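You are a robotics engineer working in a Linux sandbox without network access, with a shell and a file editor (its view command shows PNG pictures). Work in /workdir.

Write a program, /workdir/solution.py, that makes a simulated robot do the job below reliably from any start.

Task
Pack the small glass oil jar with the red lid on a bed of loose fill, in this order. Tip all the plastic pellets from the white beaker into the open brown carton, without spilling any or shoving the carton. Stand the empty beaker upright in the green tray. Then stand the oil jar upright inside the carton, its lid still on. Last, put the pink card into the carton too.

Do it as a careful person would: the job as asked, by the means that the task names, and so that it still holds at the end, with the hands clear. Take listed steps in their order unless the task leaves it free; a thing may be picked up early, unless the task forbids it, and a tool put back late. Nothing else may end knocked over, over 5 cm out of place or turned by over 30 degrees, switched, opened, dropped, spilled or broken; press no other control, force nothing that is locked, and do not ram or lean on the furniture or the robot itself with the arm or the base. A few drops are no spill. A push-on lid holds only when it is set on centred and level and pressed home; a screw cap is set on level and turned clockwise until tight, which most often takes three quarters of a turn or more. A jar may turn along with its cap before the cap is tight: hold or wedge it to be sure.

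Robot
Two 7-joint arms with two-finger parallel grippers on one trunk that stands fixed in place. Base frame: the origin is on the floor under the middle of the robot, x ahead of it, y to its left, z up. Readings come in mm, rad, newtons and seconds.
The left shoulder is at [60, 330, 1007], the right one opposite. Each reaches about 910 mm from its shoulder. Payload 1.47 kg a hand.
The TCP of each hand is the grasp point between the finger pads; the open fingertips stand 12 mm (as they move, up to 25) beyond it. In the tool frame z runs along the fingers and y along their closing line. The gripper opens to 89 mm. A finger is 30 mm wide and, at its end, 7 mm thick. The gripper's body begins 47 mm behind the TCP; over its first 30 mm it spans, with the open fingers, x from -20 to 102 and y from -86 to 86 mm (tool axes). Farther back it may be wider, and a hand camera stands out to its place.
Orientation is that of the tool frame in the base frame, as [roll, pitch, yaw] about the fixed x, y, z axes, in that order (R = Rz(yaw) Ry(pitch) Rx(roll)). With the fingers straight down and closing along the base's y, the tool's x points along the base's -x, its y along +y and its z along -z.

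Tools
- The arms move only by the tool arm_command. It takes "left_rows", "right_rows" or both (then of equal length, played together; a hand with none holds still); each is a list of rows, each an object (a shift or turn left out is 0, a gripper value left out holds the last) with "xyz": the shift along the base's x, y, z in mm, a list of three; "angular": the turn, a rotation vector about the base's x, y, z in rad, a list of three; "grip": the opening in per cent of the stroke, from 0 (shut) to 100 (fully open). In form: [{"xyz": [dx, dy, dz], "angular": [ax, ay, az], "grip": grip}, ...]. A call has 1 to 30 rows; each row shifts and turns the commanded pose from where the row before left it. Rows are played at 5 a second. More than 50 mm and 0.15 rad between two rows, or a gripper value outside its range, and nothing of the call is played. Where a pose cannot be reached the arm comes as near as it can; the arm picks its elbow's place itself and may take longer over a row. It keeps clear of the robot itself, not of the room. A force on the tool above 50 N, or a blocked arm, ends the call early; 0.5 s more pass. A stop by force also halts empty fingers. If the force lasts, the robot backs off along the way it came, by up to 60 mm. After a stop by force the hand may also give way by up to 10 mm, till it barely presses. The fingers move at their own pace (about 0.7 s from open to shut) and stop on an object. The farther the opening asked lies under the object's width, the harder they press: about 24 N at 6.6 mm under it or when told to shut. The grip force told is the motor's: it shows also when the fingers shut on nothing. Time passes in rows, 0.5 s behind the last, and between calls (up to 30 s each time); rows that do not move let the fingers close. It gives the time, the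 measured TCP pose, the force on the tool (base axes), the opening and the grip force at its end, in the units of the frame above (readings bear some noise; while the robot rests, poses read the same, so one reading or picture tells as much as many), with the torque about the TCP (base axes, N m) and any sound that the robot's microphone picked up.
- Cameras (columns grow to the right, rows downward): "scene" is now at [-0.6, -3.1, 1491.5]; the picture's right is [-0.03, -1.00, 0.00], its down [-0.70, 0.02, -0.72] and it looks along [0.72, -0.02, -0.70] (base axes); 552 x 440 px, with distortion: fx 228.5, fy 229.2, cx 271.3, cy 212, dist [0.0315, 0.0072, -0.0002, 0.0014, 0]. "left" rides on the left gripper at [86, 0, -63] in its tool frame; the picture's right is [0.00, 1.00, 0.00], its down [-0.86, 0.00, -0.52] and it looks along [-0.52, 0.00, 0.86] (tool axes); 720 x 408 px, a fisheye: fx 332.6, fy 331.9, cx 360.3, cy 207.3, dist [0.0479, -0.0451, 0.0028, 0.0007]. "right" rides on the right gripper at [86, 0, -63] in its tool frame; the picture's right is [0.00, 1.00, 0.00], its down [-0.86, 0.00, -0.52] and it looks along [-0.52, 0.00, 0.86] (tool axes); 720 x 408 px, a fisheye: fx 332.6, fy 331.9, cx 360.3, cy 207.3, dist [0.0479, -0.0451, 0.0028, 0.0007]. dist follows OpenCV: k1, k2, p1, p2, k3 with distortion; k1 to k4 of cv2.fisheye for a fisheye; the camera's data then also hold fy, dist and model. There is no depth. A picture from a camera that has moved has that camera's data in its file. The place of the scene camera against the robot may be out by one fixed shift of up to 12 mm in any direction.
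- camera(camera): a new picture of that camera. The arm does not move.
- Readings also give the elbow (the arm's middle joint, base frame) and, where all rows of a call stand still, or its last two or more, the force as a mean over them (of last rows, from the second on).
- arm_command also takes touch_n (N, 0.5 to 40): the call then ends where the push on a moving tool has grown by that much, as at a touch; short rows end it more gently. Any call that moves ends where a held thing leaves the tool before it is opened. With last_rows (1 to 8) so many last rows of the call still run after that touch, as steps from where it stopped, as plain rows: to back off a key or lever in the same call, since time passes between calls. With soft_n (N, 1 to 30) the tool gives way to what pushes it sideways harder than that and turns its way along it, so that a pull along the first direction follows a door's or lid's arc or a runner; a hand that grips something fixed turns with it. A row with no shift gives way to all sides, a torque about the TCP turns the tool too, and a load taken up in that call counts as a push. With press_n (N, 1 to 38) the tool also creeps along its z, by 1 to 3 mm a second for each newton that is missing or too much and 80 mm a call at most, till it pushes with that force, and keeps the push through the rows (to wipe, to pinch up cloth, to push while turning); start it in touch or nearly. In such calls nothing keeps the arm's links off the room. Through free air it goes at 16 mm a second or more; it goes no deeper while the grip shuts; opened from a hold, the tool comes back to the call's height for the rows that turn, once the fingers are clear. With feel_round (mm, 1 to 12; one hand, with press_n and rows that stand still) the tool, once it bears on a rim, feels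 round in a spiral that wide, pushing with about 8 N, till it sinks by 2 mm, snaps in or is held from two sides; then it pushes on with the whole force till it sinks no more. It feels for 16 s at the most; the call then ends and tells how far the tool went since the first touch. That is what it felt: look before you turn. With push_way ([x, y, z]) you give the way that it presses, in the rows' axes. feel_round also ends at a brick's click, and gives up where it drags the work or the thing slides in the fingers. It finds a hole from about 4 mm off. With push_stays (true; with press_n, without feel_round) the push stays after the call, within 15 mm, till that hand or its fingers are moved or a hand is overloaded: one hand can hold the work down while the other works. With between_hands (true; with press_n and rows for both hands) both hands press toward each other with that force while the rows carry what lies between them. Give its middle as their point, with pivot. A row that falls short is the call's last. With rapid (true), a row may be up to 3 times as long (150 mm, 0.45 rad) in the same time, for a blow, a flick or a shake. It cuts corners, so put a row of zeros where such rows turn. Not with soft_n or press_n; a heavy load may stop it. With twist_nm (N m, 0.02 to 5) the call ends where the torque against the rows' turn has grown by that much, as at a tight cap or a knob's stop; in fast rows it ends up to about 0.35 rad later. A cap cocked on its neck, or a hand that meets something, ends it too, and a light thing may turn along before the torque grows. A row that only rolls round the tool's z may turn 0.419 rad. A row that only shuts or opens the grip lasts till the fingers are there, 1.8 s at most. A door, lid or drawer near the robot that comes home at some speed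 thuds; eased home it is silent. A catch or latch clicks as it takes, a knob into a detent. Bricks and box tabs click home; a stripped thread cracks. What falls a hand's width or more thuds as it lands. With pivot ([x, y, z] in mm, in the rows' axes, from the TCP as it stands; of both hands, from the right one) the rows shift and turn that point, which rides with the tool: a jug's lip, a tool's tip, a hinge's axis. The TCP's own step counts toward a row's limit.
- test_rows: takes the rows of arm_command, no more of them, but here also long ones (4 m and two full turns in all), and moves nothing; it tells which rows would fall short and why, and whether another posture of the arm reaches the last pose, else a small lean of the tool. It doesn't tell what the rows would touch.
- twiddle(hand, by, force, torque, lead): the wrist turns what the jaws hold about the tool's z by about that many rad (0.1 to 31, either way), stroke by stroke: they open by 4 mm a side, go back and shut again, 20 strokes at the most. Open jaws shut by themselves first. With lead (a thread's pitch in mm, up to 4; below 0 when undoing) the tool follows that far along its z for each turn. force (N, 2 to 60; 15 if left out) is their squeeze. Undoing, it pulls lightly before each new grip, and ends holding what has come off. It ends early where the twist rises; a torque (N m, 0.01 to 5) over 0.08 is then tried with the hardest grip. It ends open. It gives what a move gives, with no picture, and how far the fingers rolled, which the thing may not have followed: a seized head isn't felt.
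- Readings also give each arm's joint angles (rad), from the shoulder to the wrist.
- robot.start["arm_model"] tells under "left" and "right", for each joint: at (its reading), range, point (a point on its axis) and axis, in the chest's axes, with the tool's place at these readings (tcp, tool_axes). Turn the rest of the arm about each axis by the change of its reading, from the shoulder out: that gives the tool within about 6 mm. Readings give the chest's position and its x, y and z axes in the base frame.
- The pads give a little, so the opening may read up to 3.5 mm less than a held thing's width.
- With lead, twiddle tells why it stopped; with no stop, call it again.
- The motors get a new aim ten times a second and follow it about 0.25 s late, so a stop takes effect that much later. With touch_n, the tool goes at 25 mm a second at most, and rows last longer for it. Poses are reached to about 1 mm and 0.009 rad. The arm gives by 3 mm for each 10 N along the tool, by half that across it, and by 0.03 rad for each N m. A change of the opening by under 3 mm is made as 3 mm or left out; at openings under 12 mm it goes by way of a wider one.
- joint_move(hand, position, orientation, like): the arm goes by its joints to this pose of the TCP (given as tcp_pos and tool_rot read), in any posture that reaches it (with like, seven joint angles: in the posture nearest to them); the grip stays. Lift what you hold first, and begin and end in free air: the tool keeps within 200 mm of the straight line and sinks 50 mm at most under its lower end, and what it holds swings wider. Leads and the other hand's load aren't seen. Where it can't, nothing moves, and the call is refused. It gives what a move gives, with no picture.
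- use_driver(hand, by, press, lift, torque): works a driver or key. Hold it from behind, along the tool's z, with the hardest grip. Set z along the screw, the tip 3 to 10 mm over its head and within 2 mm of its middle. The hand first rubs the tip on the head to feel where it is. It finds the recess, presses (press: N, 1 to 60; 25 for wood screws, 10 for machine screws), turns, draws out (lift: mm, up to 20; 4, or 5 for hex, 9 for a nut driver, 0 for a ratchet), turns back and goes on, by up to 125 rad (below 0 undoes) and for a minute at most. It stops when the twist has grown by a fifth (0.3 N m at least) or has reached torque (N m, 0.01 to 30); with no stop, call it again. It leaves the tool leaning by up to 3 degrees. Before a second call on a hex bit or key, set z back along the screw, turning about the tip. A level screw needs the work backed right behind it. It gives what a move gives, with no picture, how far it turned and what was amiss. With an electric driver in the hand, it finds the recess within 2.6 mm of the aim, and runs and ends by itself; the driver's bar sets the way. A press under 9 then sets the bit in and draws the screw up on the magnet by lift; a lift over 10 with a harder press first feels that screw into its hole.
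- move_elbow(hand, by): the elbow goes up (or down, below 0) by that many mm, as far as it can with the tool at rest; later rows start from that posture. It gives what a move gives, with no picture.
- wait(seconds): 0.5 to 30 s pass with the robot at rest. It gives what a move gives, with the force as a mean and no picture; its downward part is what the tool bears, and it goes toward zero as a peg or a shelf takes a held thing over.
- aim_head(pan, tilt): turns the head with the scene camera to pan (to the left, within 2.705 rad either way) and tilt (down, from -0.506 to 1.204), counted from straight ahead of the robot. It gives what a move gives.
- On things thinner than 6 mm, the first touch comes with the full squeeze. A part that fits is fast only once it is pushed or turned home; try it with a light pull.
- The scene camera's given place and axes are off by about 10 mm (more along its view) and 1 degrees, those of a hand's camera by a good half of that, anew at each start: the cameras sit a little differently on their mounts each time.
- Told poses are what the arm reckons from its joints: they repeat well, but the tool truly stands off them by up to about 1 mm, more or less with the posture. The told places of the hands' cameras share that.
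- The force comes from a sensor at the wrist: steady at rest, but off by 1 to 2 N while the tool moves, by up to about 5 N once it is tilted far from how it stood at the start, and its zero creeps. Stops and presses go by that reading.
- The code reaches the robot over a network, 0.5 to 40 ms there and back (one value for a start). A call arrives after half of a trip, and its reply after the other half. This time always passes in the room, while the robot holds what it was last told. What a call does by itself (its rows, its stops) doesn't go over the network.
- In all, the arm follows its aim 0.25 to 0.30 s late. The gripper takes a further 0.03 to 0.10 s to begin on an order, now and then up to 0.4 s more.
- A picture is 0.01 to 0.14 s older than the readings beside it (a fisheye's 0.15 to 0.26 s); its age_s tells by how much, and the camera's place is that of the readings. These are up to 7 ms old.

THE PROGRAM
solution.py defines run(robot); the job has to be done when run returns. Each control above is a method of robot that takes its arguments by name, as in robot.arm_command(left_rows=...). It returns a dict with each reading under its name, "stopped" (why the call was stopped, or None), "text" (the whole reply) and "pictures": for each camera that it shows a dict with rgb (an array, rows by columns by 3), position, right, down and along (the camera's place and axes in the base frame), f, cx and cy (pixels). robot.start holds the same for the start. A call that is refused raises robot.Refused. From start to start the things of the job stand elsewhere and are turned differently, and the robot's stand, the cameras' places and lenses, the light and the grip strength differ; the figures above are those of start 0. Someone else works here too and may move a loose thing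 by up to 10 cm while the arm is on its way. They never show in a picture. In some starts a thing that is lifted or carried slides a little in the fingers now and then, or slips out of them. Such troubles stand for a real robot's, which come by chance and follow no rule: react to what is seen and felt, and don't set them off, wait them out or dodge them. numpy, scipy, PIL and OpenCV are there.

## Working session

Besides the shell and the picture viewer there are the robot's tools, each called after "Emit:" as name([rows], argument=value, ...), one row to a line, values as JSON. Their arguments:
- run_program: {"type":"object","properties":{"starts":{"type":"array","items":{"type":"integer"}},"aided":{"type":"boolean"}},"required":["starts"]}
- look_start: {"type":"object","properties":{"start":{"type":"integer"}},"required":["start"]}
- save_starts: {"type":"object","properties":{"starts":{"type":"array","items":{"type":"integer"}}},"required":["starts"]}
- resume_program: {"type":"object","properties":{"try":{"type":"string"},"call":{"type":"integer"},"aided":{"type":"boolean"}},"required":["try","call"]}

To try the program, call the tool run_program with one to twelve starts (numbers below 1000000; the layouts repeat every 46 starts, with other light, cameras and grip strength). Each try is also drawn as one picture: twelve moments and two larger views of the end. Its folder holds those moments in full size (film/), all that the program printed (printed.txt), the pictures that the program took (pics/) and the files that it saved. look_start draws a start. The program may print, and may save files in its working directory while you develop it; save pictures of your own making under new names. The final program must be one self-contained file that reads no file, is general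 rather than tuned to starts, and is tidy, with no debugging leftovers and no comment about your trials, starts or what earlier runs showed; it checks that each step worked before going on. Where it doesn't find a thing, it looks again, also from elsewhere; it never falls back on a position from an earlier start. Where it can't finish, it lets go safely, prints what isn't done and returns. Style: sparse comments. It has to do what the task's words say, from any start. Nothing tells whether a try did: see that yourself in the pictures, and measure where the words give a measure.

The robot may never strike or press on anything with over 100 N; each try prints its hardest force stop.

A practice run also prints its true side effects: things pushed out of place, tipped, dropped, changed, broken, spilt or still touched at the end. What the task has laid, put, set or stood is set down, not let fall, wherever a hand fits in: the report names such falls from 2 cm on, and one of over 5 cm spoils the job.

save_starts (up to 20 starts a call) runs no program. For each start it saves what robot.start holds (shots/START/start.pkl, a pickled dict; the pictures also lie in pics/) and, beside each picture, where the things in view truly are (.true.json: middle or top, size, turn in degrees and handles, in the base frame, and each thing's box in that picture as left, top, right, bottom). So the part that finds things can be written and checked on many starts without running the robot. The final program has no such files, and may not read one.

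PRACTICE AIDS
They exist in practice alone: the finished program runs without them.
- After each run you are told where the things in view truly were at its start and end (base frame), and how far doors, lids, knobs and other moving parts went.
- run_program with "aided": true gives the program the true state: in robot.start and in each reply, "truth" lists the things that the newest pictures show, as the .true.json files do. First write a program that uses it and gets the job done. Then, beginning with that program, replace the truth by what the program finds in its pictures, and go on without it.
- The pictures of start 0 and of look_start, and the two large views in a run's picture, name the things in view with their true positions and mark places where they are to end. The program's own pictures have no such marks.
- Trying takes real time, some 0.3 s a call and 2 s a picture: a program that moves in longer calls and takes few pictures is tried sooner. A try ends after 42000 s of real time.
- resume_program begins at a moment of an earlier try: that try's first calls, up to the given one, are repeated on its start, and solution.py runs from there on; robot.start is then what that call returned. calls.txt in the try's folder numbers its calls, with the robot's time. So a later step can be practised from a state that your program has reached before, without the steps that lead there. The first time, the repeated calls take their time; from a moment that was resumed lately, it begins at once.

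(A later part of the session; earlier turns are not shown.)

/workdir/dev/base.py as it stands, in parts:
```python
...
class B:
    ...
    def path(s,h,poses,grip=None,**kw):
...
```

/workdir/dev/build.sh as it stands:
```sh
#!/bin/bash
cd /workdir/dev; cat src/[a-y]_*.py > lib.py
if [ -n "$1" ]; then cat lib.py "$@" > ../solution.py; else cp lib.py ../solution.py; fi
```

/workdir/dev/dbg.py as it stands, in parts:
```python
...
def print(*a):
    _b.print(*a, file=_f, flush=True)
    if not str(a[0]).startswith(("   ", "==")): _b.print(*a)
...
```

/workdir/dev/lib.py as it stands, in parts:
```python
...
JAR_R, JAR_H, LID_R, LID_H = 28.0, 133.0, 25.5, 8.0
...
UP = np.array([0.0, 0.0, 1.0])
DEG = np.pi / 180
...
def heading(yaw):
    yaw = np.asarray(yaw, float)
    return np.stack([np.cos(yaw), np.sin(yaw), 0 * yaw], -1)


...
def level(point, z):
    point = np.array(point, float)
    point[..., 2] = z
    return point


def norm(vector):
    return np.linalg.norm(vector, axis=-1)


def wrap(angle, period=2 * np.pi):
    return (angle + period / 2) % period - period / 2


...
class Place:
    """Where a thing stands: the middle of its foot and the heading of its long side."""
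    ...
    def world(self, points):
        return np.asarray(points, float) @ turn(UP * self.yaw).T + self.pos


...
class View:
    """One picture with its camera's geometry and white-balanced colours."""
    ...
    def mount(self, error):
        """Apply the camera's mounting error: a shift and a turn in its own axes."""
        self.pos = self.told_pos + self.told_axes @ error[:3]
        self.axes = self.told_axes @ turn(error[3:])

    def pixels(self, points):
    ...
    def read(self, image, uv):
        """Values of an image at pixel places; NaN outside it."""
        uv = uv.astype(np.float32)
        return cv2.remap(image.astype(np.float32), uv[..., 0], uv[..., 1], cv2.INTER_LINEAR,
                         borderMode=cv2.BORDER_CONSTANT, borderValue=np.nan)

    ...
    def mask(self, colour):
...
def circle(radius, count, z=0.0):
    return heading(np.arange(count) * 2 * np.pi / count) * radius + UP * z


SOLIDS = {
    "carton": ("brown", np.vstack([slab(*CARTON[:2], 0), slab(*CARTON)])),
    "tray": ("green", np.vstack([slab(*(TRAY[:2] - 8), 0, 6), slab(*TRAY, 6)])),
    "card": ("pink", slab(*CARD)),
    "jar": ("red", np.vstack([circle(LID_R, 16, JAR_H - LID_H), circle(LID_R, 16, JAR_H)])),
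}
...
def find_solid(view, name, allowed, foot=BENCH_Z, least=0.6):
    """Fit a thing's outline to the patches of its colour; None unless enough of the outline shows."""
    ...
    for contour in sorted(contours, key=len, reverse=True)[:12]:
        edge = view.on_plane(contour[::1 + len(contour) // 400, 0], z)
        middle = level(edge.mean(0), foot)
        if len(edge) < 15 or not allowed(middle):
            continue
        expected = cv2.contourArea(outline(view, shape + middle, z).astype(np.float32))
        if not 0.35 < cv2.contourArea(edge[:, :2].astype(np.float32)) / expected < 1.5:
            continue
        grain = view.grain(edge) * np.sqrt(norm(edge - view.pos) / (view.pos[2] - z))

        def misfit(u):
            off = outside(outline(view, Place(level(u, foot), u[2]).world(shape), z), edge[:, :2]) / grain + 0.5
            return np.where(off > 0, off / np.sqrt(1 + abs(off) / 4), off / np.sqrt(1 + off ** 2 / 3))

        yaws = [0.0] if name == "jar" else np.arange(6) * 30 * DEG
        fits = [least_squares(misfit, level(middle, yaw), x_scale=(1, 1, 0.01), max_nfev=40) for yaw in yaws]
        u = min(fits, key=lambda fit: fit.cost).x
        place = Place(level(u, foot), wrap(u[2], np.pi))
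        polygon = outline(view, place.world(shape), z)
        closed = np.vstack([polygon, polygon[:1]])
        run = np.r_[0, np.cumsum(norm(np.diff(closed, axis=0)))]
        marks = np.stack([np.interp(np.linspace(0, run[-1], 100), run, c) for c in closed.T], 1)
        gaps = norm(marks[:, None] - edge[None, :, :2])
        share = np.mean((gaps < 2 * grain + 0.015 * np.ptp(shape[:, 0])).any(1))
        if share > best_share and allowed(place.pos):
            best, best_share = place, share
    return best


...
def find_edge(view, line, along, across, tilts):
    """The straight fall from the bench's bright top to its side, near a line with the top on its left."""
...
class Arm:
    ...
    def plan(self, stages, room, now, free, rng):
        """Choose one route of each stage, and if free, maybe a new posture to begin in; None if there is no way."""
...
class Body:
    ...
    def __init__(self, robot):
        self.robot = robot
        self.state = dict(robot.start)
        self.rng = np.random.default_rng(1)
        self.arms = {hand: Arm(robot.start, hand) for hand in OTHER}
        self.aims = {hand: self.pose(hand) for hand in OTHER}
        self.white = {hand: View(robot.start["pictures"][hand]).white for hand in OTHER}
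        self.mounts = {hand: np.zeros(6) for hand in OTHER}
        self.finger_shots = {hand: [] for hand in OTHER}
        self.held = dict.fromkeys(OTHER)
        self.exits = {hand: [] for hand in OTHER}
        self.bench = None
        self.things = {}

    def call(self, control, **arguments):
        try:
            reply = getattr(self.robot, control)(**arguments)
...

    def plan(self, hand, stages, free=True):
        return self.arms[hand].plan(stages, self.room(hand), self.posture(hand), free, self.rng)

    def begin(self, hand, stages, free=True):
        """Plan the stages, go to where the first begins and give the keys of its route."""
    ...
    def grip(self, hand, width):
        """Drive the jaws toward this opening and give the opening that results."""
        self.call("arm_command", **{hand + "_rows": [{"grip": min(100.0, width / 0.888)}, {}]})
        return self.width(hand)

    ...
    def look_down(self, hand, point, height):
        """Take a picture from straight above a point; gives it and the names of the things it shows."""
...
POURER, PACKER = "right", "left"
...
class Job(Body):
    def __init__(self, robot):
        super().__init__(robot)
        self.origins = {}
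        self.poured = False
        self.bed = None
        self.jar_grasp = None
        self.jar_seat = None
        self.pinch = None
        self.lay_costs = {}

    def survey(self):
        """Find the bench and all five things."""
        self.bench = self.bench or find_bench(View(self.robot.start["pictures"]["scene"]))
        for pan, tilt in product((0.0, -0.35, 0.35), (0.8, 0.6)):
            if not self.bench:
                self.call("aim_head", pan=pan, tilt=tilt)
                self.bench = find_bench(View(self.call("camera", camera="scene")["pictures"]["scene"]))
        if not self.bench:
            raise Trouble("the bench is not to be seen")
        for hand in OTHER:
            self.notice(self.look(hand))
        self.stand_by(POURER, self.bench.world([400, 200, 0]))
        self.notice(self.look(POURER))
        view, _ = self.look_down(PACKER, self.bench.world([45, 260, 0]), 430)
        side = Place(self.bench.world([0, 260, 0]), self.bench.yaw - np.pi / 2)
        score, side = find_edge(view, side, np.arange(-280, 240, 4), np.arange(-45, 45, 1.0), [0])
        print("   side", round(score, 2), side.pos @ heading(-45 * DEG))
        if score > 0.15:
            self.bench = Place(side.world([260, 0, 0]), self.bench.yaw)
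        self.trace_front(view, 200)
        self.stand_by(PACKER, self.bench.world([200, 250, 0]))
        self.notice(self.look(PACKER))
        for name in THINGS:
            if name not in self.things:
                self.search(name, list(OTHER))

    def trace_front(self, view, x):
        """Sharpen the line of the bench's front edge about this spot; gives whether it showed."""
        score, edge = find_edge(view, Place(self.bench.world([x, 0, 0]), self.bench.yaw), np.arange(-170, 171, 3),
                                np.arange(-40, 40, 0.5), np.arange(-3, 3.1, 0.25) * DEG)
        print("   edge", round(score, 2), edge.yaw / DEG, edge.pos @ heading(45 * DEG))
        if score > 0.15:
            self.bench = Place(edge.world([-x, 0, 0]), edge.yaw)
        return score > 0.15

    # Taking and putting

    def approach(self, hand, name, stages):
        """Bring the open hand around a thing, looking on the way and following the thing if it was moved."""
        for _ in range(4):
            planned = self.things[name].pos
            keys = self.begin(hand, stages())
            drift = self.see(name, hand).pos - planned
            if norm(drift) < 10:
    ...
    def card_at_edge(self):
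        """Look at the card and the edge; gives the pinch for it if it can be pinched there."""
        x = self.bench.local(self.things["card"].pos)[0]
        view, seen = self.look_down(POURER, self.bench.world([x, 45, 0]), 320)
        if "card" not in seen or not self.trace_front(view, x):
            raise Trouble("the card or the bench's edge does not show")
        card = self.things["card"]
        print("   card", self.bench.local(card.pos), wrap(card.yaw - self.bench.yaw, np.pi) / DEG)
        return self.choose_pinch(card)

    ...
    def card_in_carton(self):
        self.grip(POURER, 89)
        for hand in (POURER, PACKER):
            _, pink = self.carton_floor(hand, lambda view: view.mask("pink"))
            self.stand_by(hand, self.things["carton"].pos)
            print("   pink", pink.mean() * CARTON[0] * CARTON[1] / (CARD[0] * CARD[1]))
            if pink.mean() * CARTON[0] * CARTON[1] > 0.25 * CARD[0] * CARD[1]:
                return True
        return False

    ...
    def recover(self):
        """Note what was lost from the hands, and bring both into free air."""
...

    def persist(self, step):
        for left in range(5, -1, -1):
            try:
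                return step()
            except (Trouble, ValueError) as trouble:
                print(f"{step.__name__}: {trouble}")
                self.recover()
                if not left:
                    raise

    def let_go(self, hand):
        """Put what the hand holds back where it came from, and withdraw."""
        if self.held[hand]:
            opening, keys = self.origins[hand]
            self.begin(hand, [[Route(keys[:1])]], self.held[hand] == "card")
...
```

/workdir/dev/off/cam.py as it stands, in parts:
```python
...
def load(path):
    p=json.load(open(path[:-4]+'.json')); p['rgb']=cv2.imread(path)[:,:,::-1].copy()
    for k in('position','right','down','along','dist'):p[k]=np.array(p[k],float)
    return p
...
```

```bash
cd /workdir/dev; cat cam.py v.py; ls ../runs/026_start15/pics | tail -30; grep -n "" ../runs/026_start15/dbg.txt | sed -n 20,80p | cut -c1-200
```

```text
import numpy as np,cv2,json,pickle
def proj(p,P):
    P=np.asarray(P,float); d=P-np.asarray(p['position'])
    x=d@np.asarray(p['right']);y=d@np.asarray(p['down']);z=d@np.asarray(p['along'])
    k=p['dist']
    if p['model']=='fisheye':
        r=np.hypot(x,y)+1e-9;t=np.arctan2(r,z);t2=t*t
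        s=t*(1+t2*(k[0]+t2*(k[1]+t2*(k[2]+t2*k[3]))))/r
        u,v=x*s,y*s
        bad=t>1.35
    else:
        bad=z<1
        z=np.maximum(z,1);a,b=x/z,y/z;r2=a*a+b*b;g=1+r2*(k[0]+r2*(k[1]+r2*k[4]))
        u=a*g+2*k[2]*a*b+k[3]*(r2+2*a*a);v=b*g+k[2]*(r2+2*b*b)+2*k[3]*a*b
    uv=np.stack([p['cx']+p['f']*u,p['cy']+p['fy']*v],-1)
    uv[bad]=-1e4
    return uv
def top(p,z,x0=200,x1=1100,y0=-650,y1=650,s=2.0):
    X,Y=np.meshgrid(np.arange(x1,x0,-s),np.arange(y1,y0,-s),indexing='ij')
    uv=proj(p,np.stack([X,Y,X*0+z],-1)).astype(np.float32)
    return cv2.remap(p['rgb'],uv[...,0],uv[...,1],cv2.INTER_LINEAR)
def load(path):
    p=json.load(open(path[:-4]+'.json')); p['rgb']=cv2.imread(path)[:,:,::-1].copy()
    for k in('position','right','down','along','dist'):p[k]=np.array(p[k],float)
    return p
def start(s): return pickle.load(open(f'/workdir/shots/{s}/start.pkl','rb'))
def truth(s):
    T={}
    for c in ('scene','left','right'):
        for t in json.load(open(f'/workdir/shots/{s}/pics/000_{c}.true.json'))['things']: T.setdefault(t['name'],t)
    return T
def grid(ims,cols):
    ims=list(ims)
    while len(ims)%cols: ims.append(ims[0]*0)
    return np.vstack([np.hstack(ims[i:i+cols]) for i in range(0,len(ims),cols)])
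def ray(p,uv):
    uv=np.asarray(uv,float).reshape(-1,1,2);K=np.array([[p['f'],0,p['cx']],[0,p['fy'],p['cy']],[0,0,1]])
    n=(cv2.fisheye.undistortPoints(uv,K,np.array(p['dist'])) if p['model']=='fisheye' else cv2.undistortPoints(uv,K,np.array(p['dist']))).reshape(-1,2)
    return n[:,:1]*p['right']+n[:,1:]*p['down']+p['along']
def hit(p,uv,z):
    d=ray(p,uv);return p['position']+d*((z-p['position'][2])/d[:,2:])

def alltruth(s):
    return [t for c in ('scene','left','right') for t in json.load(open(f'/workdir/shots/{s}/pics/000_{c}.true.json'))['things']]
import sys,cv2,numpy as np
from cam import grid
cols=int(sys.argv[1]); sc=float(sys.argv[2])
ims=[cv2.imread(f) for f in sys.argv[3:]]
H=max(i.shape[0] for i in ims);W=max(i.shape[1] for i in ims)
out=[]
for f,i in zip(sys.argv[3:],ims):
    o=np.zeros((H,W,3),np.uint8);o[:i.shape[0],:i.shape[1]]=i
    o=cv2.resize(o,None,fx=sc,fy=sc,interpolation=cv2.INTER_AREA if sc<1 else cv2.INTER_CUBIC)
    cv2.putText(o,f.split('/')[-1][:-4],(3,14),0,.5,(0,255,255),1);out.append(o)
cv2.imwrite('/workdir/dev/o.png',grid(out,cols))
101_left.json
101_left.png
105_left.json
105_left.png
108_left.json
108_left.png
115_left.json
115_left.png
119_left.json
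119_left.png
122_left.json
122_left.png
129_left.json
129_left.png
132_left.json
132_left.png
136_left.json
136_left.png
142_left.json
142_left.png
146_left.json
146_left.png
149_left.json
149_left.png
156_left.json
156_left.png
159_left.json
159_left.png
162_left.json
162_left.png
20:   INHAND 36 beaker [-6.4 -0.7  5.4] tilt 0 tooltilt -12 0 w 84.8
21:   plan [20, 49] (1.29, 'direct') (0.4s)
22:   look 40 t=62 from [ 323.  384. 1207.] carton [-3.3  1.6] tray [-2.3 -5.1] jar [-5.1  0.5]
23:   step stand_beaker at call 49
24:   plan [3] (0.02, 'direct') (0.0s)
25:   plan [49] (0.14, 'direct') (0.5s)
26:   look 53 t=92 from [ 325.  383. 1207.] carton [-6.3  4.6] tray [-2.3 -5.1] jar [-3.1  0.5]
27:   stop 55 arm_command stopped in row 26 (right hand): TOUCH [([0.0, -1.0, -0.5], [0.01, -0.1, 0.13], [835.7, -321.5, 797.0])]
28:   rise beaker 1.0
29:   grip 56 right 88.8 0.0 [0.0, -1.2, -0.9] [834.9, -321.3, 796.9]
30:   look 60 t=107 from [ 724. -265. 1052.] beaker [-0.6  0.1]
31:   step pack_jar at call 60
32:   plan [3] (0.12, 'direct') (0.1s)
33:   plan [14] (0.04, 'direct') (0.2s)
34:   look 64 t=117 from [ 460.  151. 1108.] carton [0.2 0.2] tray [-2.3 -5.1]
35:   bed 0.915627 [66. -4.  9.] 9194.242
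36:   grip 65 left 88.8 0.1 [-0.5, 0.8, 0.1] [437.5, 116.6, 1011.2]
37:   look 67 t=119 from [ 460.  151. 1108.] carton [0.2 0.2] tray [-2.3 -5.1]
38:   look 69 t=120 from [ 313. -381. 1217.] carton [0.2 0.2] tray [-2.3 -5.1] beaker [-0.6  0.1] jar [-3.1  0.5] card [-3.3 -2.8]
39:   plan [13, 13] None (0.1s)
40:   plan [13, 13] None (0.1s)
41:   plan [13, 13] (0.24, 'direct') (1.3s)
42:   plan [13, 13] (0.18, 'direct') (1.0s)
43:   plan [13, 13] (0.18, 'direct') (0.9s)
44:   look 72 t=129 from [619. 453. 997.] tray [-2.3 -5.1] jar [-4.4  1.7]
45:   look 75 t=133 from [639. 444. 905.] tray [-2.3 -5.1]
46:pack_jar: the jar is not where it was
47:   plan [3] (0.0, 'direct') (0.0s)
48:   grip 79 left 88.8 0.1 [0.3, 0.8, 0.5] [707.6, 404.8, 970.6]
49:   look 81 t=139 from [618. 454. 997.] tray [-2.3 -5.1] jar [-4.4  1.7]
50:   plan [13, 13] None (0.1s)
51:   plan [13, 13] None (0.1s)
52:   plan [13, 13] (0.27, 'direct') (1.2s)
53:   plan [13, 13] (0.14, 'direct') (0.9s)
54:   plan [13, 13] (0.14, 'direct') (0.9s)
55:   look 84 t=145 from [618. 454. 997.] tray [-2.3 -5.1] jar [-4.4  1.8]
56:   look 87 t=148 from [638. 445. 906.] tray [-2.3 -5.1]
57:pack_jar: the jar is not where it was
58:   plan [3] (0.0, 'direct') (0.1s)
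59:   grip 91 left 88.8 0.2 [0.3, 1.1, 0.4] [707.4, 404.9, 970.4]
60:   look 93 t=155 from [618. 454. 997.] tray [-2.3 -5.1] jar [-4.5  1.8]
61:   plan [13, 13] None (0.1s)
62:   plan [13, 13] None (0.1s)
63:   plan [13, 13] (0.27, 'direct') (1.4s)
64:   plan [13, 13] (0.14, 'direct') (1.0s)
65:   plan [13, 13] (0.14, 'direct') (1.0s)
66:   look 96 t=161 from [618. 454. 997.] tray [-2.3 -5.1] jar [-4.5  1.9]
67:   look 99 t=164 from [638. 445. 906.] tray [-2.3 -5.1]
68:pack_jar: the jar is not where it was
69:   plan [3] (0.0, 'direct') (0.1s)
70:   grip 103 left 88.8 0.0 [0.5, 0.7, 0.3] [706.7, 404.5, 970.8]
71:   look 105 t=170 from [617. 454. 998.] tray [-2.3 -5.1] jar [-4.3  1.9]
72:   plan [13, 13] None (0.1s)
73:   plan [13, 13] None (0.1s)
74:   plan [13, 13] (0.27, 'direct') (1.3s)
75:   plan [13, 13] (0.14, 'direct') (0.9s)
76:   plan [13, 13] (0.14, 'direct') (1.0s)
77:   look 108 t=176 from [618. 453. 998.] tray [-2.3 -5.1] jar [-4.3  1.7]
78:   look 111 t=180 from [638. 443. 906.] tray [-2.3 -5.1]
79:pack_jar: the jar is not where it was
80:   plan [3] (0.0, 'direct') (0.0s)
```

View /workdir/runs/026_start15/pics/094_left.png

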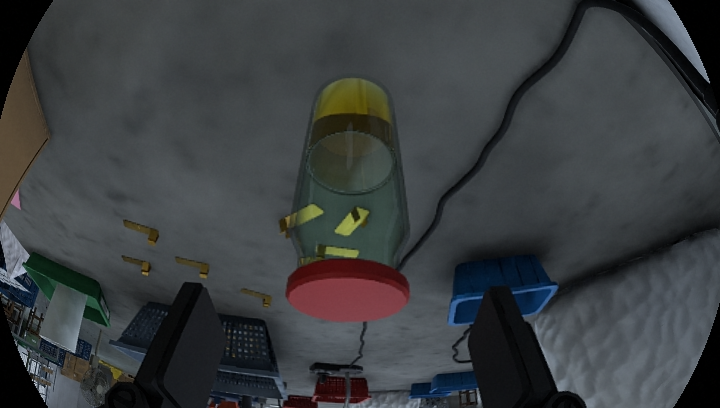

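```bash
cd /workdir/dev; ./build.sh dbg.py; cat > t26.py <<'E'
import pickle,numpy as np,cv2,cam
from lib import *
import lib
n,d=pickle.load(open('/workdir/runs/026_start15/state_pack_jar.pkl','rb'))
p=cam.load('/workdir/runs/026_start15/pics/094_left.png')
v=View(p,d['white']['left']); v.mount(d['mounts']['left'])
print(v.pos, d['things']['jar'])
m=v.mask('red')
print(v.red[300,350],v.blue[300,350],v.red[268,350],v.blue[268,350])
im=p['rgb'][:,:,::-1].copy()
cs,_=cv2.findContours(m,cv2.RETR_EXTERNAL,cv2.CHAIN_APPROX_NONE)
cv2.drawContours(im,cs,-1,(0,255,0),1)
for u in v.pixels(SOLIDS['jar'][1]+d['things']['jar'][0]): cv2.circle(im,tuple(int(x) for x in u),1,(255,255,0),-1)
cv2.imwrite('o.png',cv2.resize(im[200:400,220:480],None,fx=3,fy=3))
print(find_solid(v,'jar',lambda p:True,least=0.0))
E
python3 t26.py
```

```text
[638.54694292 444.36165445 904.65579319] (array([748.88522515, 384.46655576, 720.        ]), np.float64(0.026156137143340086), np.float64(11.776409807363452))
0.7610415 0.092360236 1.4879276 -0.032938242
Place(pos=array([753.07723379, 383.65816888, 720.        ]), yaw=np.float64(-0.013029455115599609), doubt=0.0)
```

View /workdir/dev/o.png

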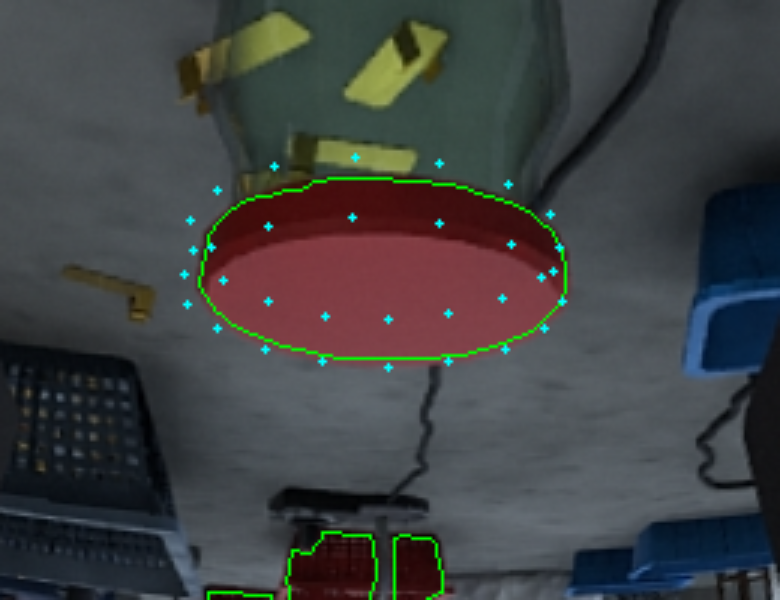

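```bash
cd /workdir/runs; for d in 022_* 023_* 026_*; do echo "$d: $(grep -E '^   (edge|side)' $d/dbg.txt | awk '{printf "%s %s %.2f %.1f | ", $1,$2,$3,$4}')"; done | cut -c1-260
```

```text
022_start3: side 0.64 111.38 0.0 | edge 0.14 -44.75 187.8 | edge 0.49 -45.00 186.0 | edge 0.31 -45.00 183.5 | 
022_start5: side 0.62 112.62 0.0 | edge 0.0 -42.00 229.0 | edge 0.56 -45.00 236.0 | edge 0.22 -44.75 235.5 | 
022_start6: side 0.32 116.98 0.0 | edge 0.06 -44.75 186.3 | edge 0.74 -44.50 185.5 | edge 0.9 -44.50 185.6 | edge 0.49 -44.75 184.1 | 
022_start8: side 0.29 113.62 0.0 | edge 0.27 -44.50 236.5 | edge 0.83 -45.00 236.7 | edge 0.51 -45.00 236.2 | edge 0.71 -45.00 236.7 | edge 0.64 -45.25 234.7 | 
023_start10: side 0.23 164.10 0.0 | edge 0.32 -44.50 186.9 | edge 0.69 -44.75 184.5 | edge 0.45 -45.00 183.7 | edge 0.27 -44.75 184.7 | 
023_start11: side 0.54 111.62 0.0 | edge 0.25 -44.75 236.6 | edge 0.57 -45.00 235.1 | edge 0.36 -42.75 235.1 | 
023_start12: side 0.31 170.54 0.0 | edge 0.0 -39.00 257.3 | edge 0.58 -45.00 236.0 | edge 0.35 -45.25 235.5 | 
023_start13: side 0.04 76.62 0.0 | edge 0.08 -42.25 161.5 | edge 0.87 -45.00 184.5 | edge 0.88 -45.00 185.0 | edge 0.57 -45.00 185.0 | 
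023_start14: side 0.43 160.51 0.0 | edge 0.0 -44.50 191.3 | edge 0.71 -44.75 236.5 | edge 0.67 -44.75 236.0 | edge 0.72 -44.75 236.0 | edge 0.63 -44.75 236.0 | 
023_start15: side 0.02 71.62 0.0 | edge 0.09 -42.75 245.0 | 
023_start16: side 0.58 161.62 0.0 | edge 0.01 -42.00 226.5 | edge 0.83 -45.00 237.5 | edge 0.65 -45.25 237.5 | 
023_start17: side 0.52 115.48 0.0 | edge 0.11 -45.75 182.3 | edge 0.77 -45.00 187.4 | edge 0.87 -45.00 187.9 | edge 0.64 -45.00 187.9 | edge 0.6 -45.25 184.9 | 
023_start18: side 0.38 63.09 0.0 | edge 0.01 -44.50 268.3 | edge 0.75 -45.00 285.8 | edge 0.49 -45.00 284.8 | edge 0.3 -44.50 285.8 | 
023_start19: side 0.19 111.52 0.0 | edge 0.11 -43.75 218.2 | edge 0.8 -44.75 234.4 | edge 0.49 -44.75 234.2 | 
023_start20: side 0.28 109.73 0.0 | edge 0.0 -42.75 265.3 | edge 0.74 -44.75 236.3 | edge 0.79 -44.75 236.3 | 
023_start9: side 0.55 161.13 0.0 | edge 0.14 -47.00 153.1 | edge 0.68 -45.25 185.0 | edge 0.43 -44.25 186.5 | 
026_start13: side 0.02 82.62 0.0 | edge 0.09 -42.00 164.0 | edge 0.87 -45.00 185.0 | edge 0.57 -45.00 185.0 | 
026_start15: side 0.03 71.62 0.0 | edge 0.09 -43.00 245.5 | 
026_start21: side 0.57 160.58 0.0 | edge 0.2 -44.75 233.3 | edge 0.65 -45.00 234.3 | edge 0.5 -45.00 233.8 | edge 0.33 -45.50 232.8 | 
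026_start22: side 0.32 108.79 0.0 | edge 0.35 -44.00 237.2 | edge 0.76 -45.00 237.2 | edge 0.18 -43.25 233.7 | edge 0.32 -42.75 235.9 | edge 0.18 -42.25 261.4 | edge 0.29 -45.25 237.0 | 
026_start23: side 0.54 111.22 0.0 | edge 0.08 -45.25 287.8 | edge 0.66 -45.25 286.8 | edge 0.72 -45.25 287.2 | 
026_start24: side 0.39 111.50 0.0 | edge 0.2 -44.50 190.3 | edge 0.68 -44.75 184.6 | edge 0.49 -45.25 184.9 | edge 0.62 -43.50 181.9 | 
```

```bash
cd /workdir/dev; python3 v.py 2 1 ../runs/026_start22/pics/127_right.png ../runs/026_start22/pics/177_right.png ../runs/026_start22/pics/198_right.png $(ls ../runs/026_start22/pics/*left.png | sed -n 3p); ls ../runs/026_start22/pics/*.png | head -8
```

```text
../runs/026_start22/pics/000_left.png
../runs/026_start22/pics/000_right.png
../runs/026_start22/pics/000_scene.png
../runs/026_start22/pics/002_left.png
../runs/026_start22/pics/004_right.png
../runs/026_start22/pics/013_right.png
../runs/026_start22/pics/017_left.png
../runs/026_start22/pics/026_left.png
```

View /workdir/dev/o.png

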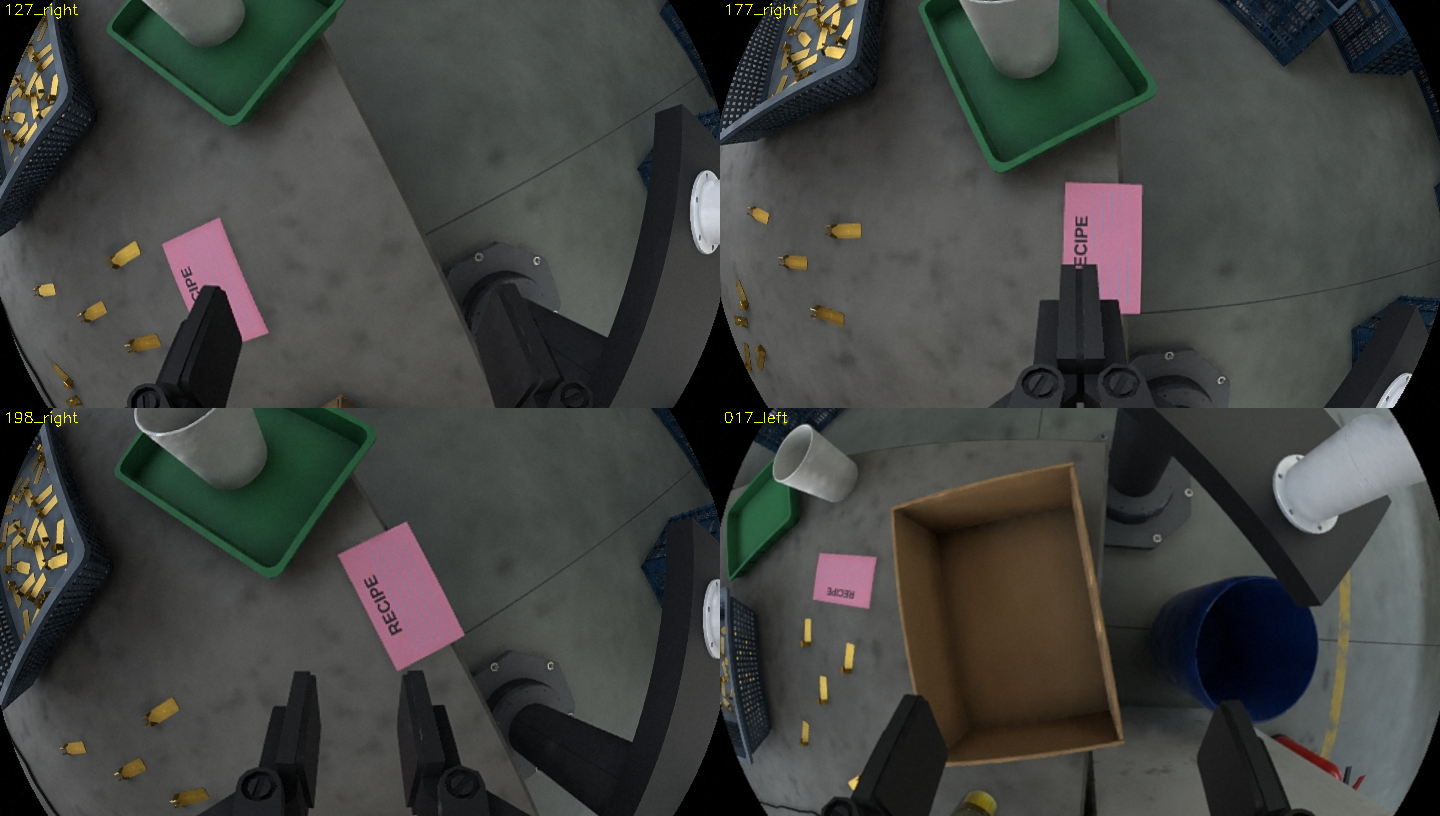

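```bash
cd /workdir/dev; cp -r src src_v2; python3 - <<'E'
import re
def sub(f,a,b,n=1):
    s=open(f).read(); assert s.count(a)>=1,(f,a); assert n==0 or s.count(a)==n,(f,a,s.count(a)); open(f,'w').write(s.replace(a,b))
V='src/b_vision.py';B='src/d_body.py';J='src/e_job.py'
sub(V,'''        grain = view.grain(edge) * np.sqrt(norm(edge - view.pos) / (view.pos[2] - z))
''','''        slant = norm(edge - view.pos) / (view.pos[2] - z)
        grain = view.grain(edge) * np.sqrt(slant)
''')
sub(V,'place = Place(level(u, foot), wrap(u[2], np.pi))','place = Place(level(u, foot), 0.0 if name == "jar" else wrap(u[2], np.pi))')
sub(V,'share = np.mean((gaps < 2 * grain + 0.015 * np.ptp(shape[:, 0])).any(1))','share = np.mean((gaps < 2 * grain + np.maximum(0.015 * np.ptp(shape[:, 0]), slant)).any(1))')
sub(V,'''    "jar": ("red", np.vstack([circle(LID_R, 16, JAR_H - LID_H), circle(LID_R, 16, JAR_H)])),''','''    "jar": ("red", np.vstack([circle(LID_R, 16, JAR_H - LID_H), circle(LID_R, 16, JAR_H - 1.5),
                              circle(LID_R - 1, 16, JAR_H)])),''')
sub(B,'''        self.things = {}

''','''        self.things = {}
        self.variety = 0.0

''')
sub(B,'''    def plan(self, hand, stages, free=True):
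''','''    def plan(self, hand, stages, free=True):
        if self.variety:
            stages = [[replace(route, cost=route.cost + self.rng.uniform(0, self.variety)) for route in stages[0]], *stages[1:]]
''')
sub(J,'''        self.trace_front(view, 200)
''','')
s=open(J).read()
a=s.index('    def trace_front'); b=s.index('    # Taking and putting')
s=s[:a]+'''    def trace_front(self, view, x):
        """Sharpen the line of the bench's front edge about this spot, by a little only once it has shown clearly."""
        span, tilt = (6, 0) if self.edge_score > 0.45 else (40, 3)
        score, edge = find_edge(view, Place(self.bench.world([x, 0, 0]), self.bench.yaw), np.arange(-170, 171, 3),
                                np.arange(-span, span, 0.5), np.arange(-tilt, tilt + 0.1, 0.25) * DEG)
        print("   edge", round(score, 2), edge.yaw / DEG, edge.pos @ heading(45 * DEG))
        if score > np.clip(self.edge_score, 0.3, 0.45):
            self.bench = Place(edge.world([-x, 0, 0]), edge.yaw)
            self.edge_score = max(self.edge_score, score)

'''+s[b:]
open(J,'w').write(s)
sub(J,'''        self.lay_costs = {}

    def survey''','''        self.lay_costs = {}
        self.edge_score = 0.0

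    def survey''')
sub(J,'''        view, seen = self.look_down(POURER, self.bench.world([x, 45, 0]), 320)
        if "card" not in seen or not self.trace_front(view, x):
''','''        self.grip(POURER, 89)
        view, seen = self.look_down(POURER, self.bench.world([x, 45, 0]), 320)
        self.trace_front(view, x)
        if "card" not in seen or not self.edge_score:
''')
sub(J,'''    def persist(self, step):
        for left in range(5, -1, -1):
            try:
                return step()
            except (Trouble, ValueError) as trouble:
                print(f"{step.__name__}: {trouble}")
                self.recover()
                if not left:
                    raise
''','''    def persist(self, step):
        """Try a step until it works, by other routes where the same trouble comes again."""
        troubles, self.variety = [], 0.0
        while True:
            try:
                return step()
            except (Trouble, ValueError) as trouble:
                print(f"{step.__name__}: {trouble}")
                self.variety = min(1.5, 0.75 * troubles.count(str(trouble)))
                troubles.append(str(trouble))
                self.recover()
                if len(troubles) > 6:
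                    raise
''')
E
./build.sh dbg.py; cat > t27.py <<'E'
# jar detection over the pictures of the aided runs
import pickle,numpy as np,cv2,cam,glob,os,json,sys
from lib import *
import lib
for d in sorted(glob.glob('/workdir/runs/02[36]_*')):
    f=d+'/state_pack_jar.pkl'
    if not os.path.exists(f): continue
    n,s=pickle.load(open(f,'rb'))
    pos=s['things']['jar'][0]
    out=[]
    for png in sorted(glob.glob(d+'/pics/*_left.png')):
        p=cam.load(png)
        if norm((p['position']-pos-UP*133))>260: continue
        v=View(p,s['white']['left']); v.mount(s['mounts']['left'])
        r=[find_solid(v,'jar',lambda q:norm((q-pos)[:2])<60,least=l) for l in (0.6,0.8,0.95)]
        out.append(f"{os.path.basename(png)[:3]}:{sum(x is not None for x in r)}"+(f"{(r[0].pos-pos)[:2].round(1)}" if r[0] else ""))
    print(os.path.basename(d),*out[:5])
E
python3 t27.py
```

```text
023_start10 099:3[  4.3 -20.2] 102:3[  4.4 -20.6] 109:0
023_start11 097:3[ 1.5 -5.7] 100:3[ 1.3 -6.3] 107:0
023_start12 101:3[-1.8 -5. ] 104:3[-1.2 -4.1] 111:0
023_start13 100:3[-5.5 11.1] 103:3[-5.3 11. ] 110:0 116:0 124:0
023_start14 101:3[ 1.5 -1.2] 104:3[ 1.6 -1.6] 111:0
023_start16 099:3[-2.1  1.6] 102:3[-2.5  1.9] 109:0
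023_start17 101:3[1.8 0.2] 104:3[ 3.1 -0.5] 111:0
023_start18 097:3[ 0.5 -1.6] 100:3[-0.3 -1.8] 107:0
023_start19 099:3[ 0.8 -0.2] 102:3[ 0.6 -0.1] 106:3[ 1. -1.] 113:0 118:0
023_start20 100:3[-0.2 -2.9] 104:3[-0.3 -3.7] 111:0
023_start9 102:3[-2.4 -2.1] 105:3[-0.9 -0.6] 112:0
026_start13 097:3[-2.4  0.8] 100:3[-2.8  0.7] 117:0
026_start15 091:2[-0.   0.7] 094:1[-1.4  1.8] 101:2[ 2.3 -0.2] 105:2[0.3 0.6] 108:1[-0.6  1.6]
026_start21 100:3[ 1.4 -4. ] 104:3[ 0.9 -4.9] 120:0
026_start22 097:3[ 0.1 -1.6] 100:2[-0.3 -2.6]
026_start23 094:3[-1.5  3. ] 097:3[-1.7  3.1]
026_start24 088:3[-0.4 -1.9] 091:3[-0.9 -2.3]
```

Emit:
run_program(starts=[15,22,25,26,27,28,29,30,31,32,33,34], aided=true)

```text
start 15: the program ran to its end; ended at 261 s after 148 calls; force stops 0; side effects: none; picture: runs/027_start15/film.png
truly, at the start (base frame, mm): pellet beaker middle [703.0, -147.0, 785.0], turned -23.0 degrees; packing carton middle [460.0, 148.0, 780.0], turned -43.0 degrees; tray middle [838.0, -317.0, 737.0], turned 123.0 degrees; oil jar middle [752.0, 384.0, 782.0], turned 22.0 degrees; lot card middle [573.0, -83.0, 721.0], turned 17.0 degrees
truly, at the end (base frame, mm): pellet beaker middle [838.0, -323.0, 789.0], turned -35.0 degrees; packing carton middle [460.0, 148.0, 780.0], turned -43.0 degrees; tray middle [838.0, -317.0, 737.0], turned 123.0 degrees; oil jar middle [506.0, 95.0, 798.0], turned -20.0 degrees; lot card middle [419.0, 210.0, 731.0], turned 50.0 degrees; lid middle [506.0, 95.0, 864.0], turned -20.0 degrees
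Done.

start 22: the program ran to its end; ended at 298 s after 174 calls; force stops 0; side effects: none; picture: runs/027_start22/film.png
truly, at the start (base frame, mm): pellet beaker middle [589.0, -189.0, 785.0], turned -119.0 degrees; packing carton middle [498.0, 197.0, 780.0], turned 59.0 degrees; tray middle [782.0, -317.0, 737.0], turned -18.0 degrees; oil jar middle [723.0, 357.0, 782.0], turned 83.0 degrees; lot card middle [675.0, -38.0, 721.0], turned -48.0 degrees
truly, at the end (base frame, mm): pellet beaker middle [786.0, -316.0, 789.0], turned -126.0 degrees; packing carton middle [498.0, 197.0, 780.0], turned 59.0 degrees; tray middle [782.0, -317.0, 737.0], turned -18.0 degrees; oil jar middle [537.0, 247.0, 798.0], turned 85.0 degrees; lot card middle [485.0, 167.0, 731.0], turned -26.0 degrees; lid middle [537.0, 248.0, 865.0], turned 85.0 degrees
Done.

start 25: the program ran to its end; ended at 265 s after 154 calls; force stops 0; side effects: none; picture: runs/027_start25/film.png
truly, at the start (base frame, mm): pellet beaker middle [697.0, -94.0, 785.0], turned -105.0 degrees; packing carton middle [433.0, 125.0, 780.0], turned -108.0 degrees; tray middle [764.0, -269.0, 737.0], turned -135.0 degrees; oil jar middle [601.0, 344.0, 782.0], turned -59.0 degrees; lot card middle [569.0, -166.0, 721.0], turned 161.0 degrees
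truly, at the end (base frame, mm): pellet beaker middle [763.0, -277.0, 789.0], turned -131.0 degrees; packing carton middle [433.0, 125.0, 780.0], turned -108.0 degrees; tray middle [756.0, -276.0, 737.0], turned -135.0 degrees; oil jar middle [460.0, 193.0, 798.0], turned -94.0 degrees; lot card middle [394.0, 75.0, 730.0], turned -70.0 degrees; lid middle [460.0, 193.0, 865.0], turned -94.0 degrees
Done.

start 26: the program ran to its end; ended at 348 s after 194 calls; force stops 0; side effects: none; picture: runs/027_start26/film.png
truly, at the start (base frame, mm): pellet beaker middle [653.0, 4.0, 785.0], turned -74.0 degrees; packing carton middle [474.0, 163.0, 780.0], turned -149.0 degrees; tray middle [759.0, -307.0, 737.0], turned 133.0 degrees; oil jar middle [630.0, 359.0, 782.0], turned 159.0 degrees; lot card middle [551.0, -115.0, 721.0], turned -135.0 degrees
truly, at the end (base frame, mm): pellet beaker middle [759.0, -305.0, 789.0], turned -117.0 degrees; packing carton middle [474.0, 163.0, 780.0], turned -149.0 degrees; tray middle [759.0, -307.0, 737.0], turned 133.0 degrees; oil jar middle [524.0, 202.0, 798.0], turned 125.0 degrees; lot card middle [451.0, 145.0, 731.0], turned 148.0 degrees; lid middle [524.0, 202.0, 864.0], turned 125.0 degrees
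pack_card: the jaws missed the card
Done.

start 27: the program ran to its end; ended at 256 s after 143 calls; force stops 0; side effects: none; picture: runs/027_start27/film.png
truly, at the start (base frame, mm): pellet beaker middle [755.0, -249.0, 785.0], turned -37.0 degrees; packing carton middle [631.0, 162.0, 780.0], turned -127.0 degrees; tray middle [865.0, -397.0, 737.0], turned -137.0 degrees; oil jar middle [696.0, 412.0, 782.0], turned -20.0 degrees; lot card middle [467.0, -45.0, 721.0], turned 30.0 degrees
truly, at the end (base frame, mm): pellet beaker middle [867.0, -400.0, 789.0], turned -49.0 degrees; packing carton middle [631.0, 162.0, 780.0], turned -127.0 degrees; tray middle [865.0, -397.0, 737.0], turned -137.0 degrees; oil jar middle [679.0, 209.0, 798.0], turned -57.0 degrees; lot card middle [606.0, 95.0, 729.0], turned -41.0 degrees; lid middle [679.0, 209.0, 865.0], turned -57.0 degrees
Done.

start 28: the program ran to its end; ended at 263 s after 146 calls; force stops 0; side effects: none; picture: runs/027_start28/film.png
truly, at the start (base frame, mm): pellet beaker middle [715.0, -190.0, 785.0], turned 49.0 degrees; packing carton middle [497.0, 141.0, 780.0], turned 29.0 degrees; tray middle [849.0, -421.0, 737.0], turned -36.0 degrees; oil jar middle [701.0, 335.0, 782.0], turned 118.0 degrees; lot card middle [594.0, -48.0, 721.0], turned 52.0 degrees
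truly, at the end (base frame, mm): pellet beaker middle [848.0, -425.0, 789.0], turned 26.0 degrees; packing carton middle [497.0, 141.0, 780.0], turned 29.0 degrees; tray middle [848.0, -420.0, 737.0], turned -36.0 degrees; oil jar middle [552.0, 166.0, 798.0], turned 83.0 degrees; lot card middle [467.0, 112.0, 726.0], turned -56.0 degrees; lid middle [552.0, 166.0, 864.0], turned 83.0 degrees
Done.

start 29: the program ran to its end; ended at 276 s after 150 calls; force stops 0; side effects: none; picture: runs/027_start29/film.png
truly, at the start (base frame, mm): pellet beaker middle [612.0, -138.0, 785.0], turned 136.0 degrees; packing carton middle [478.0, 112.0, 780.0], turned 41.0 degrees; tray middle [862.0, -348.0, 737.0], turned 125.0 degrees; oil jar middle [718.0, 338.0, 782.0], turned -3.0 degrees; lot card middle [678.0, 1.0, 721.0], turned -35.0 degrees
truly, at the end (base frame, mm): pellet beaker middle [867.0, -347.0, 789.0], turned 80.0 degrees; packing carton middle [478.0, 112.0, 780.0], turned 41.0 degrees; tray middle [862.0, -348.0, 737.0], turned 125.0 degrees; oil jar middle [522.0, 152.0, 798.0], turned -42.0 degrees; lot card middle [415.0, 55.0, 726.0], turned 127.0 degrees; lid middle [522.0, 151.0, 864.0], turned -42.0 degrees
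Done.

start 30: the program ran to its end; ended at 257 s after 150 calls; force stops 0; side effects: none; picture: runs/027_start30/film.png
truly, at the start (base frame, mm): pellet beaker middle [681.0, -81.0, 785.0], turned -160.0 degrees; packing carton middle [554.0, 238.0, 780.0], turned 33.0 degrees; tray middle [777.0, -298.0, 737.0], turned -29.0 degrees; oil jar middle [754.0, 352.0, 782.0], turned -6.0 degrees; lot card middle [543.0, -116.0, 721.0], turned 131.0 degrees
truly, at the end (base frame, mm): pellet beaker middle [775.0, -303.0, 789.0], turned 175.0 degrees; packing carton middle [554.0, 238.0, 780.0], turned 33.0 degrees; tray middle [777.0, -298.0, 737.0], turned -29.0 degrees; oil jar middle [609.0, 276.0, 798.0], turned 3.0 degrees; lot card middle [531.0, 221.0, 730.0], turned 127.0 degrees; lid middle [610.0, 276.0, 864.0], turned 3.0 degrees; work lamp plug middle [677.0, 525.0, 860.0], turned 45.0 degrees
Done.

start 31: the program ran to its end; ended at 262 s after 148 calls; force stops 0; side effects: none; picture: runs/027_start31/film.png
truly, at the start (base frame, mm): pellet beaker middle [675.0, -10.0, 785.0], turned -113.0 degrees; packing carton middle [455.0, 162.0, 780.0], turned -148.0 degrees; tray middle [831.0, -330.0, 737.0], turned -49.0 degrees; oil jar middle [762.0, 332.0, 782.0], turned 133.0 degrees; lot card middle [551.0, -91.0, 721.0], turned -146.0 degrees
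truly, at the end (base frame, mm): pellet beaker middle [838.0, -327.0, 789.0], turned -156.0 degrees; packing carton middle [455.0, 162.0, 780.0], turned -148.0 degrees; tray middle [831.0, -330.0, 737.0], turned -49.0 degrees; oil jar middle [508.0, 201.0, 798.0], turned 137.0 degrees; lot card middle [417.0, 156.0, 733.0], turned 162.0 degrees; lid middle [508.0, 201.0, 864.0], turned 137.0 degrees
Done.

start 32: the program ran to its end; ended at 346 s after 203 calls; force stops 0; side effects: none; picture: runs/027_start32/film.png
truly, at the start (base frame, mm): pellet beaker middle [599.0, -67.0, 785.0], turned 38.0 degrees; packing carton middle [426.0, 30.0, 780.0], turned 45.0 degrees; tray middle [724.0, -295.0, 737.0], turned 145.0 degrees; oil jar middle [605.0, 376.0, 782.0], turned 43.0 degrees; lot card middle [518.0, -160.0, 721.0], turned 43.0 degrees; lid middle [605.0, 376.0, 849.0], turned 43.0 degrees
truly, at the end (base frame, mm): pellet beaker middle [726.0, -297.0, 789.0], turned -4.0 degrees; packing carton middle [426.0, 30.0, 780.0], turned 45.0 degrees; tray middle [724.0, -295.0, 737.0], turned 145.0 degrees; oil jar middle [467.0, 77.0, 798.0], turned 4.0 degrees; lot card middle [400.0, -39.0, 729.0], turned -129.0 degrees; lid middle [467.0, 77.0, 864.0], turned 4.0 degrees
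pack_card: the jaws missed the card
Done.

start 33: the program ran to its end; ended at 587 s after 399 calls; force stops 0; side effects: oil jar tipped; picture: runs/027_start33/film.png
truly, at the start (base frame, mm): pellet beaker middle [615.0, -18.0, 785.0], turned -118.0 degrees; packing carton middle [430.0, 64.0, 780.0], turned 41.0 degrees; tray middle [711.0, -236.0, 737.0], turned 145.0 degrees; oil jar middle [518.0, 335.0, 782.0], turned -137.0 degrees; lot card middle [509.0, -85.0, 721.0], turned -135.0 degrees; lid middle [518.0, 335.0, 849.0], turned -137.0 degrees
truly, at the end (base frame, mm): pellet beaker middle [716.0, -232.0, 789.0], turned -127.0 degrees; packing carton middle [429.0, 63.0, 780.0], turned 41.0 degrees; tray middle [711.0, -236.0, 737.0], turned 145.0 degrees; oil jar middle [547.0, 253.0, 748.0], turned -170.0 degrees; lot card middle [509.0, -85.0, 721.0], turned -135.0 degrees
pack_jar: the jar slipped out
pack_jar: the jar slipped out
pack_jar: stopped in row 7 (left hand): the held thing left the tool; the commanded pose is now the measured one
pack_jar: the jar is nowhere to be seen
pack_jar: the jar is nowhere to be seen
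pack_jar: the jar is nowhere to be seen
pack_jar: the jar is nowhere to be seen
Not done: standing the jar in the carton; putting the card into the carton; the last check.

start 34: the program ran to its end; ended at 552 s after 374 calls; force stops 0; side effects: oil jar tipped; oil jar was dropped, not set down; picture: runs/027_start34/film.png
truly, at the start (base frame, mm): pellet beaker middle [652.0, -177.0, 785.0], turned -36.0 degrees; packing carton middle [514.0, 190.0, 780.0], turned 146.0 degrees; tray middle [793.0, -382.0, 737.0], turned 135.0 degrees; oil jar middle [699.0, 401.0, 782.0], turned -37.0 degrees; lot card middle [455.0, -78.0, 721.0], turned 147.0 degrees
truly, at the end (base frame, mm): pellet beaker middle [797.0, -388.0, 789.0], turned -83.0 degrees; packing carton middle [514.0, 190.0, 780.0], turned 146.0 degrees; tray middle [793.0, -382.0, 737.0], turned 135.0 degrees; oil jar middle [791.0, 400.0, 751.0], turned -88.0 degrees; lot card middle [455.0, -78.0, 721.0], turned 147.0 degrees
pack_jar: the jar slipped out
pack_jar: the jar is nowhere to be seen
pack_jar: the jar is nowhere to be seen
pack_jar: the jar is nowhere to be seen
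pack_jar: the jar is nowhere to be seen
pack_jar: the jar is out of reach
pack_jar: the jar is out of reach
Not done: standing the jar in the carton; putting the card into the carton; the last check.
```

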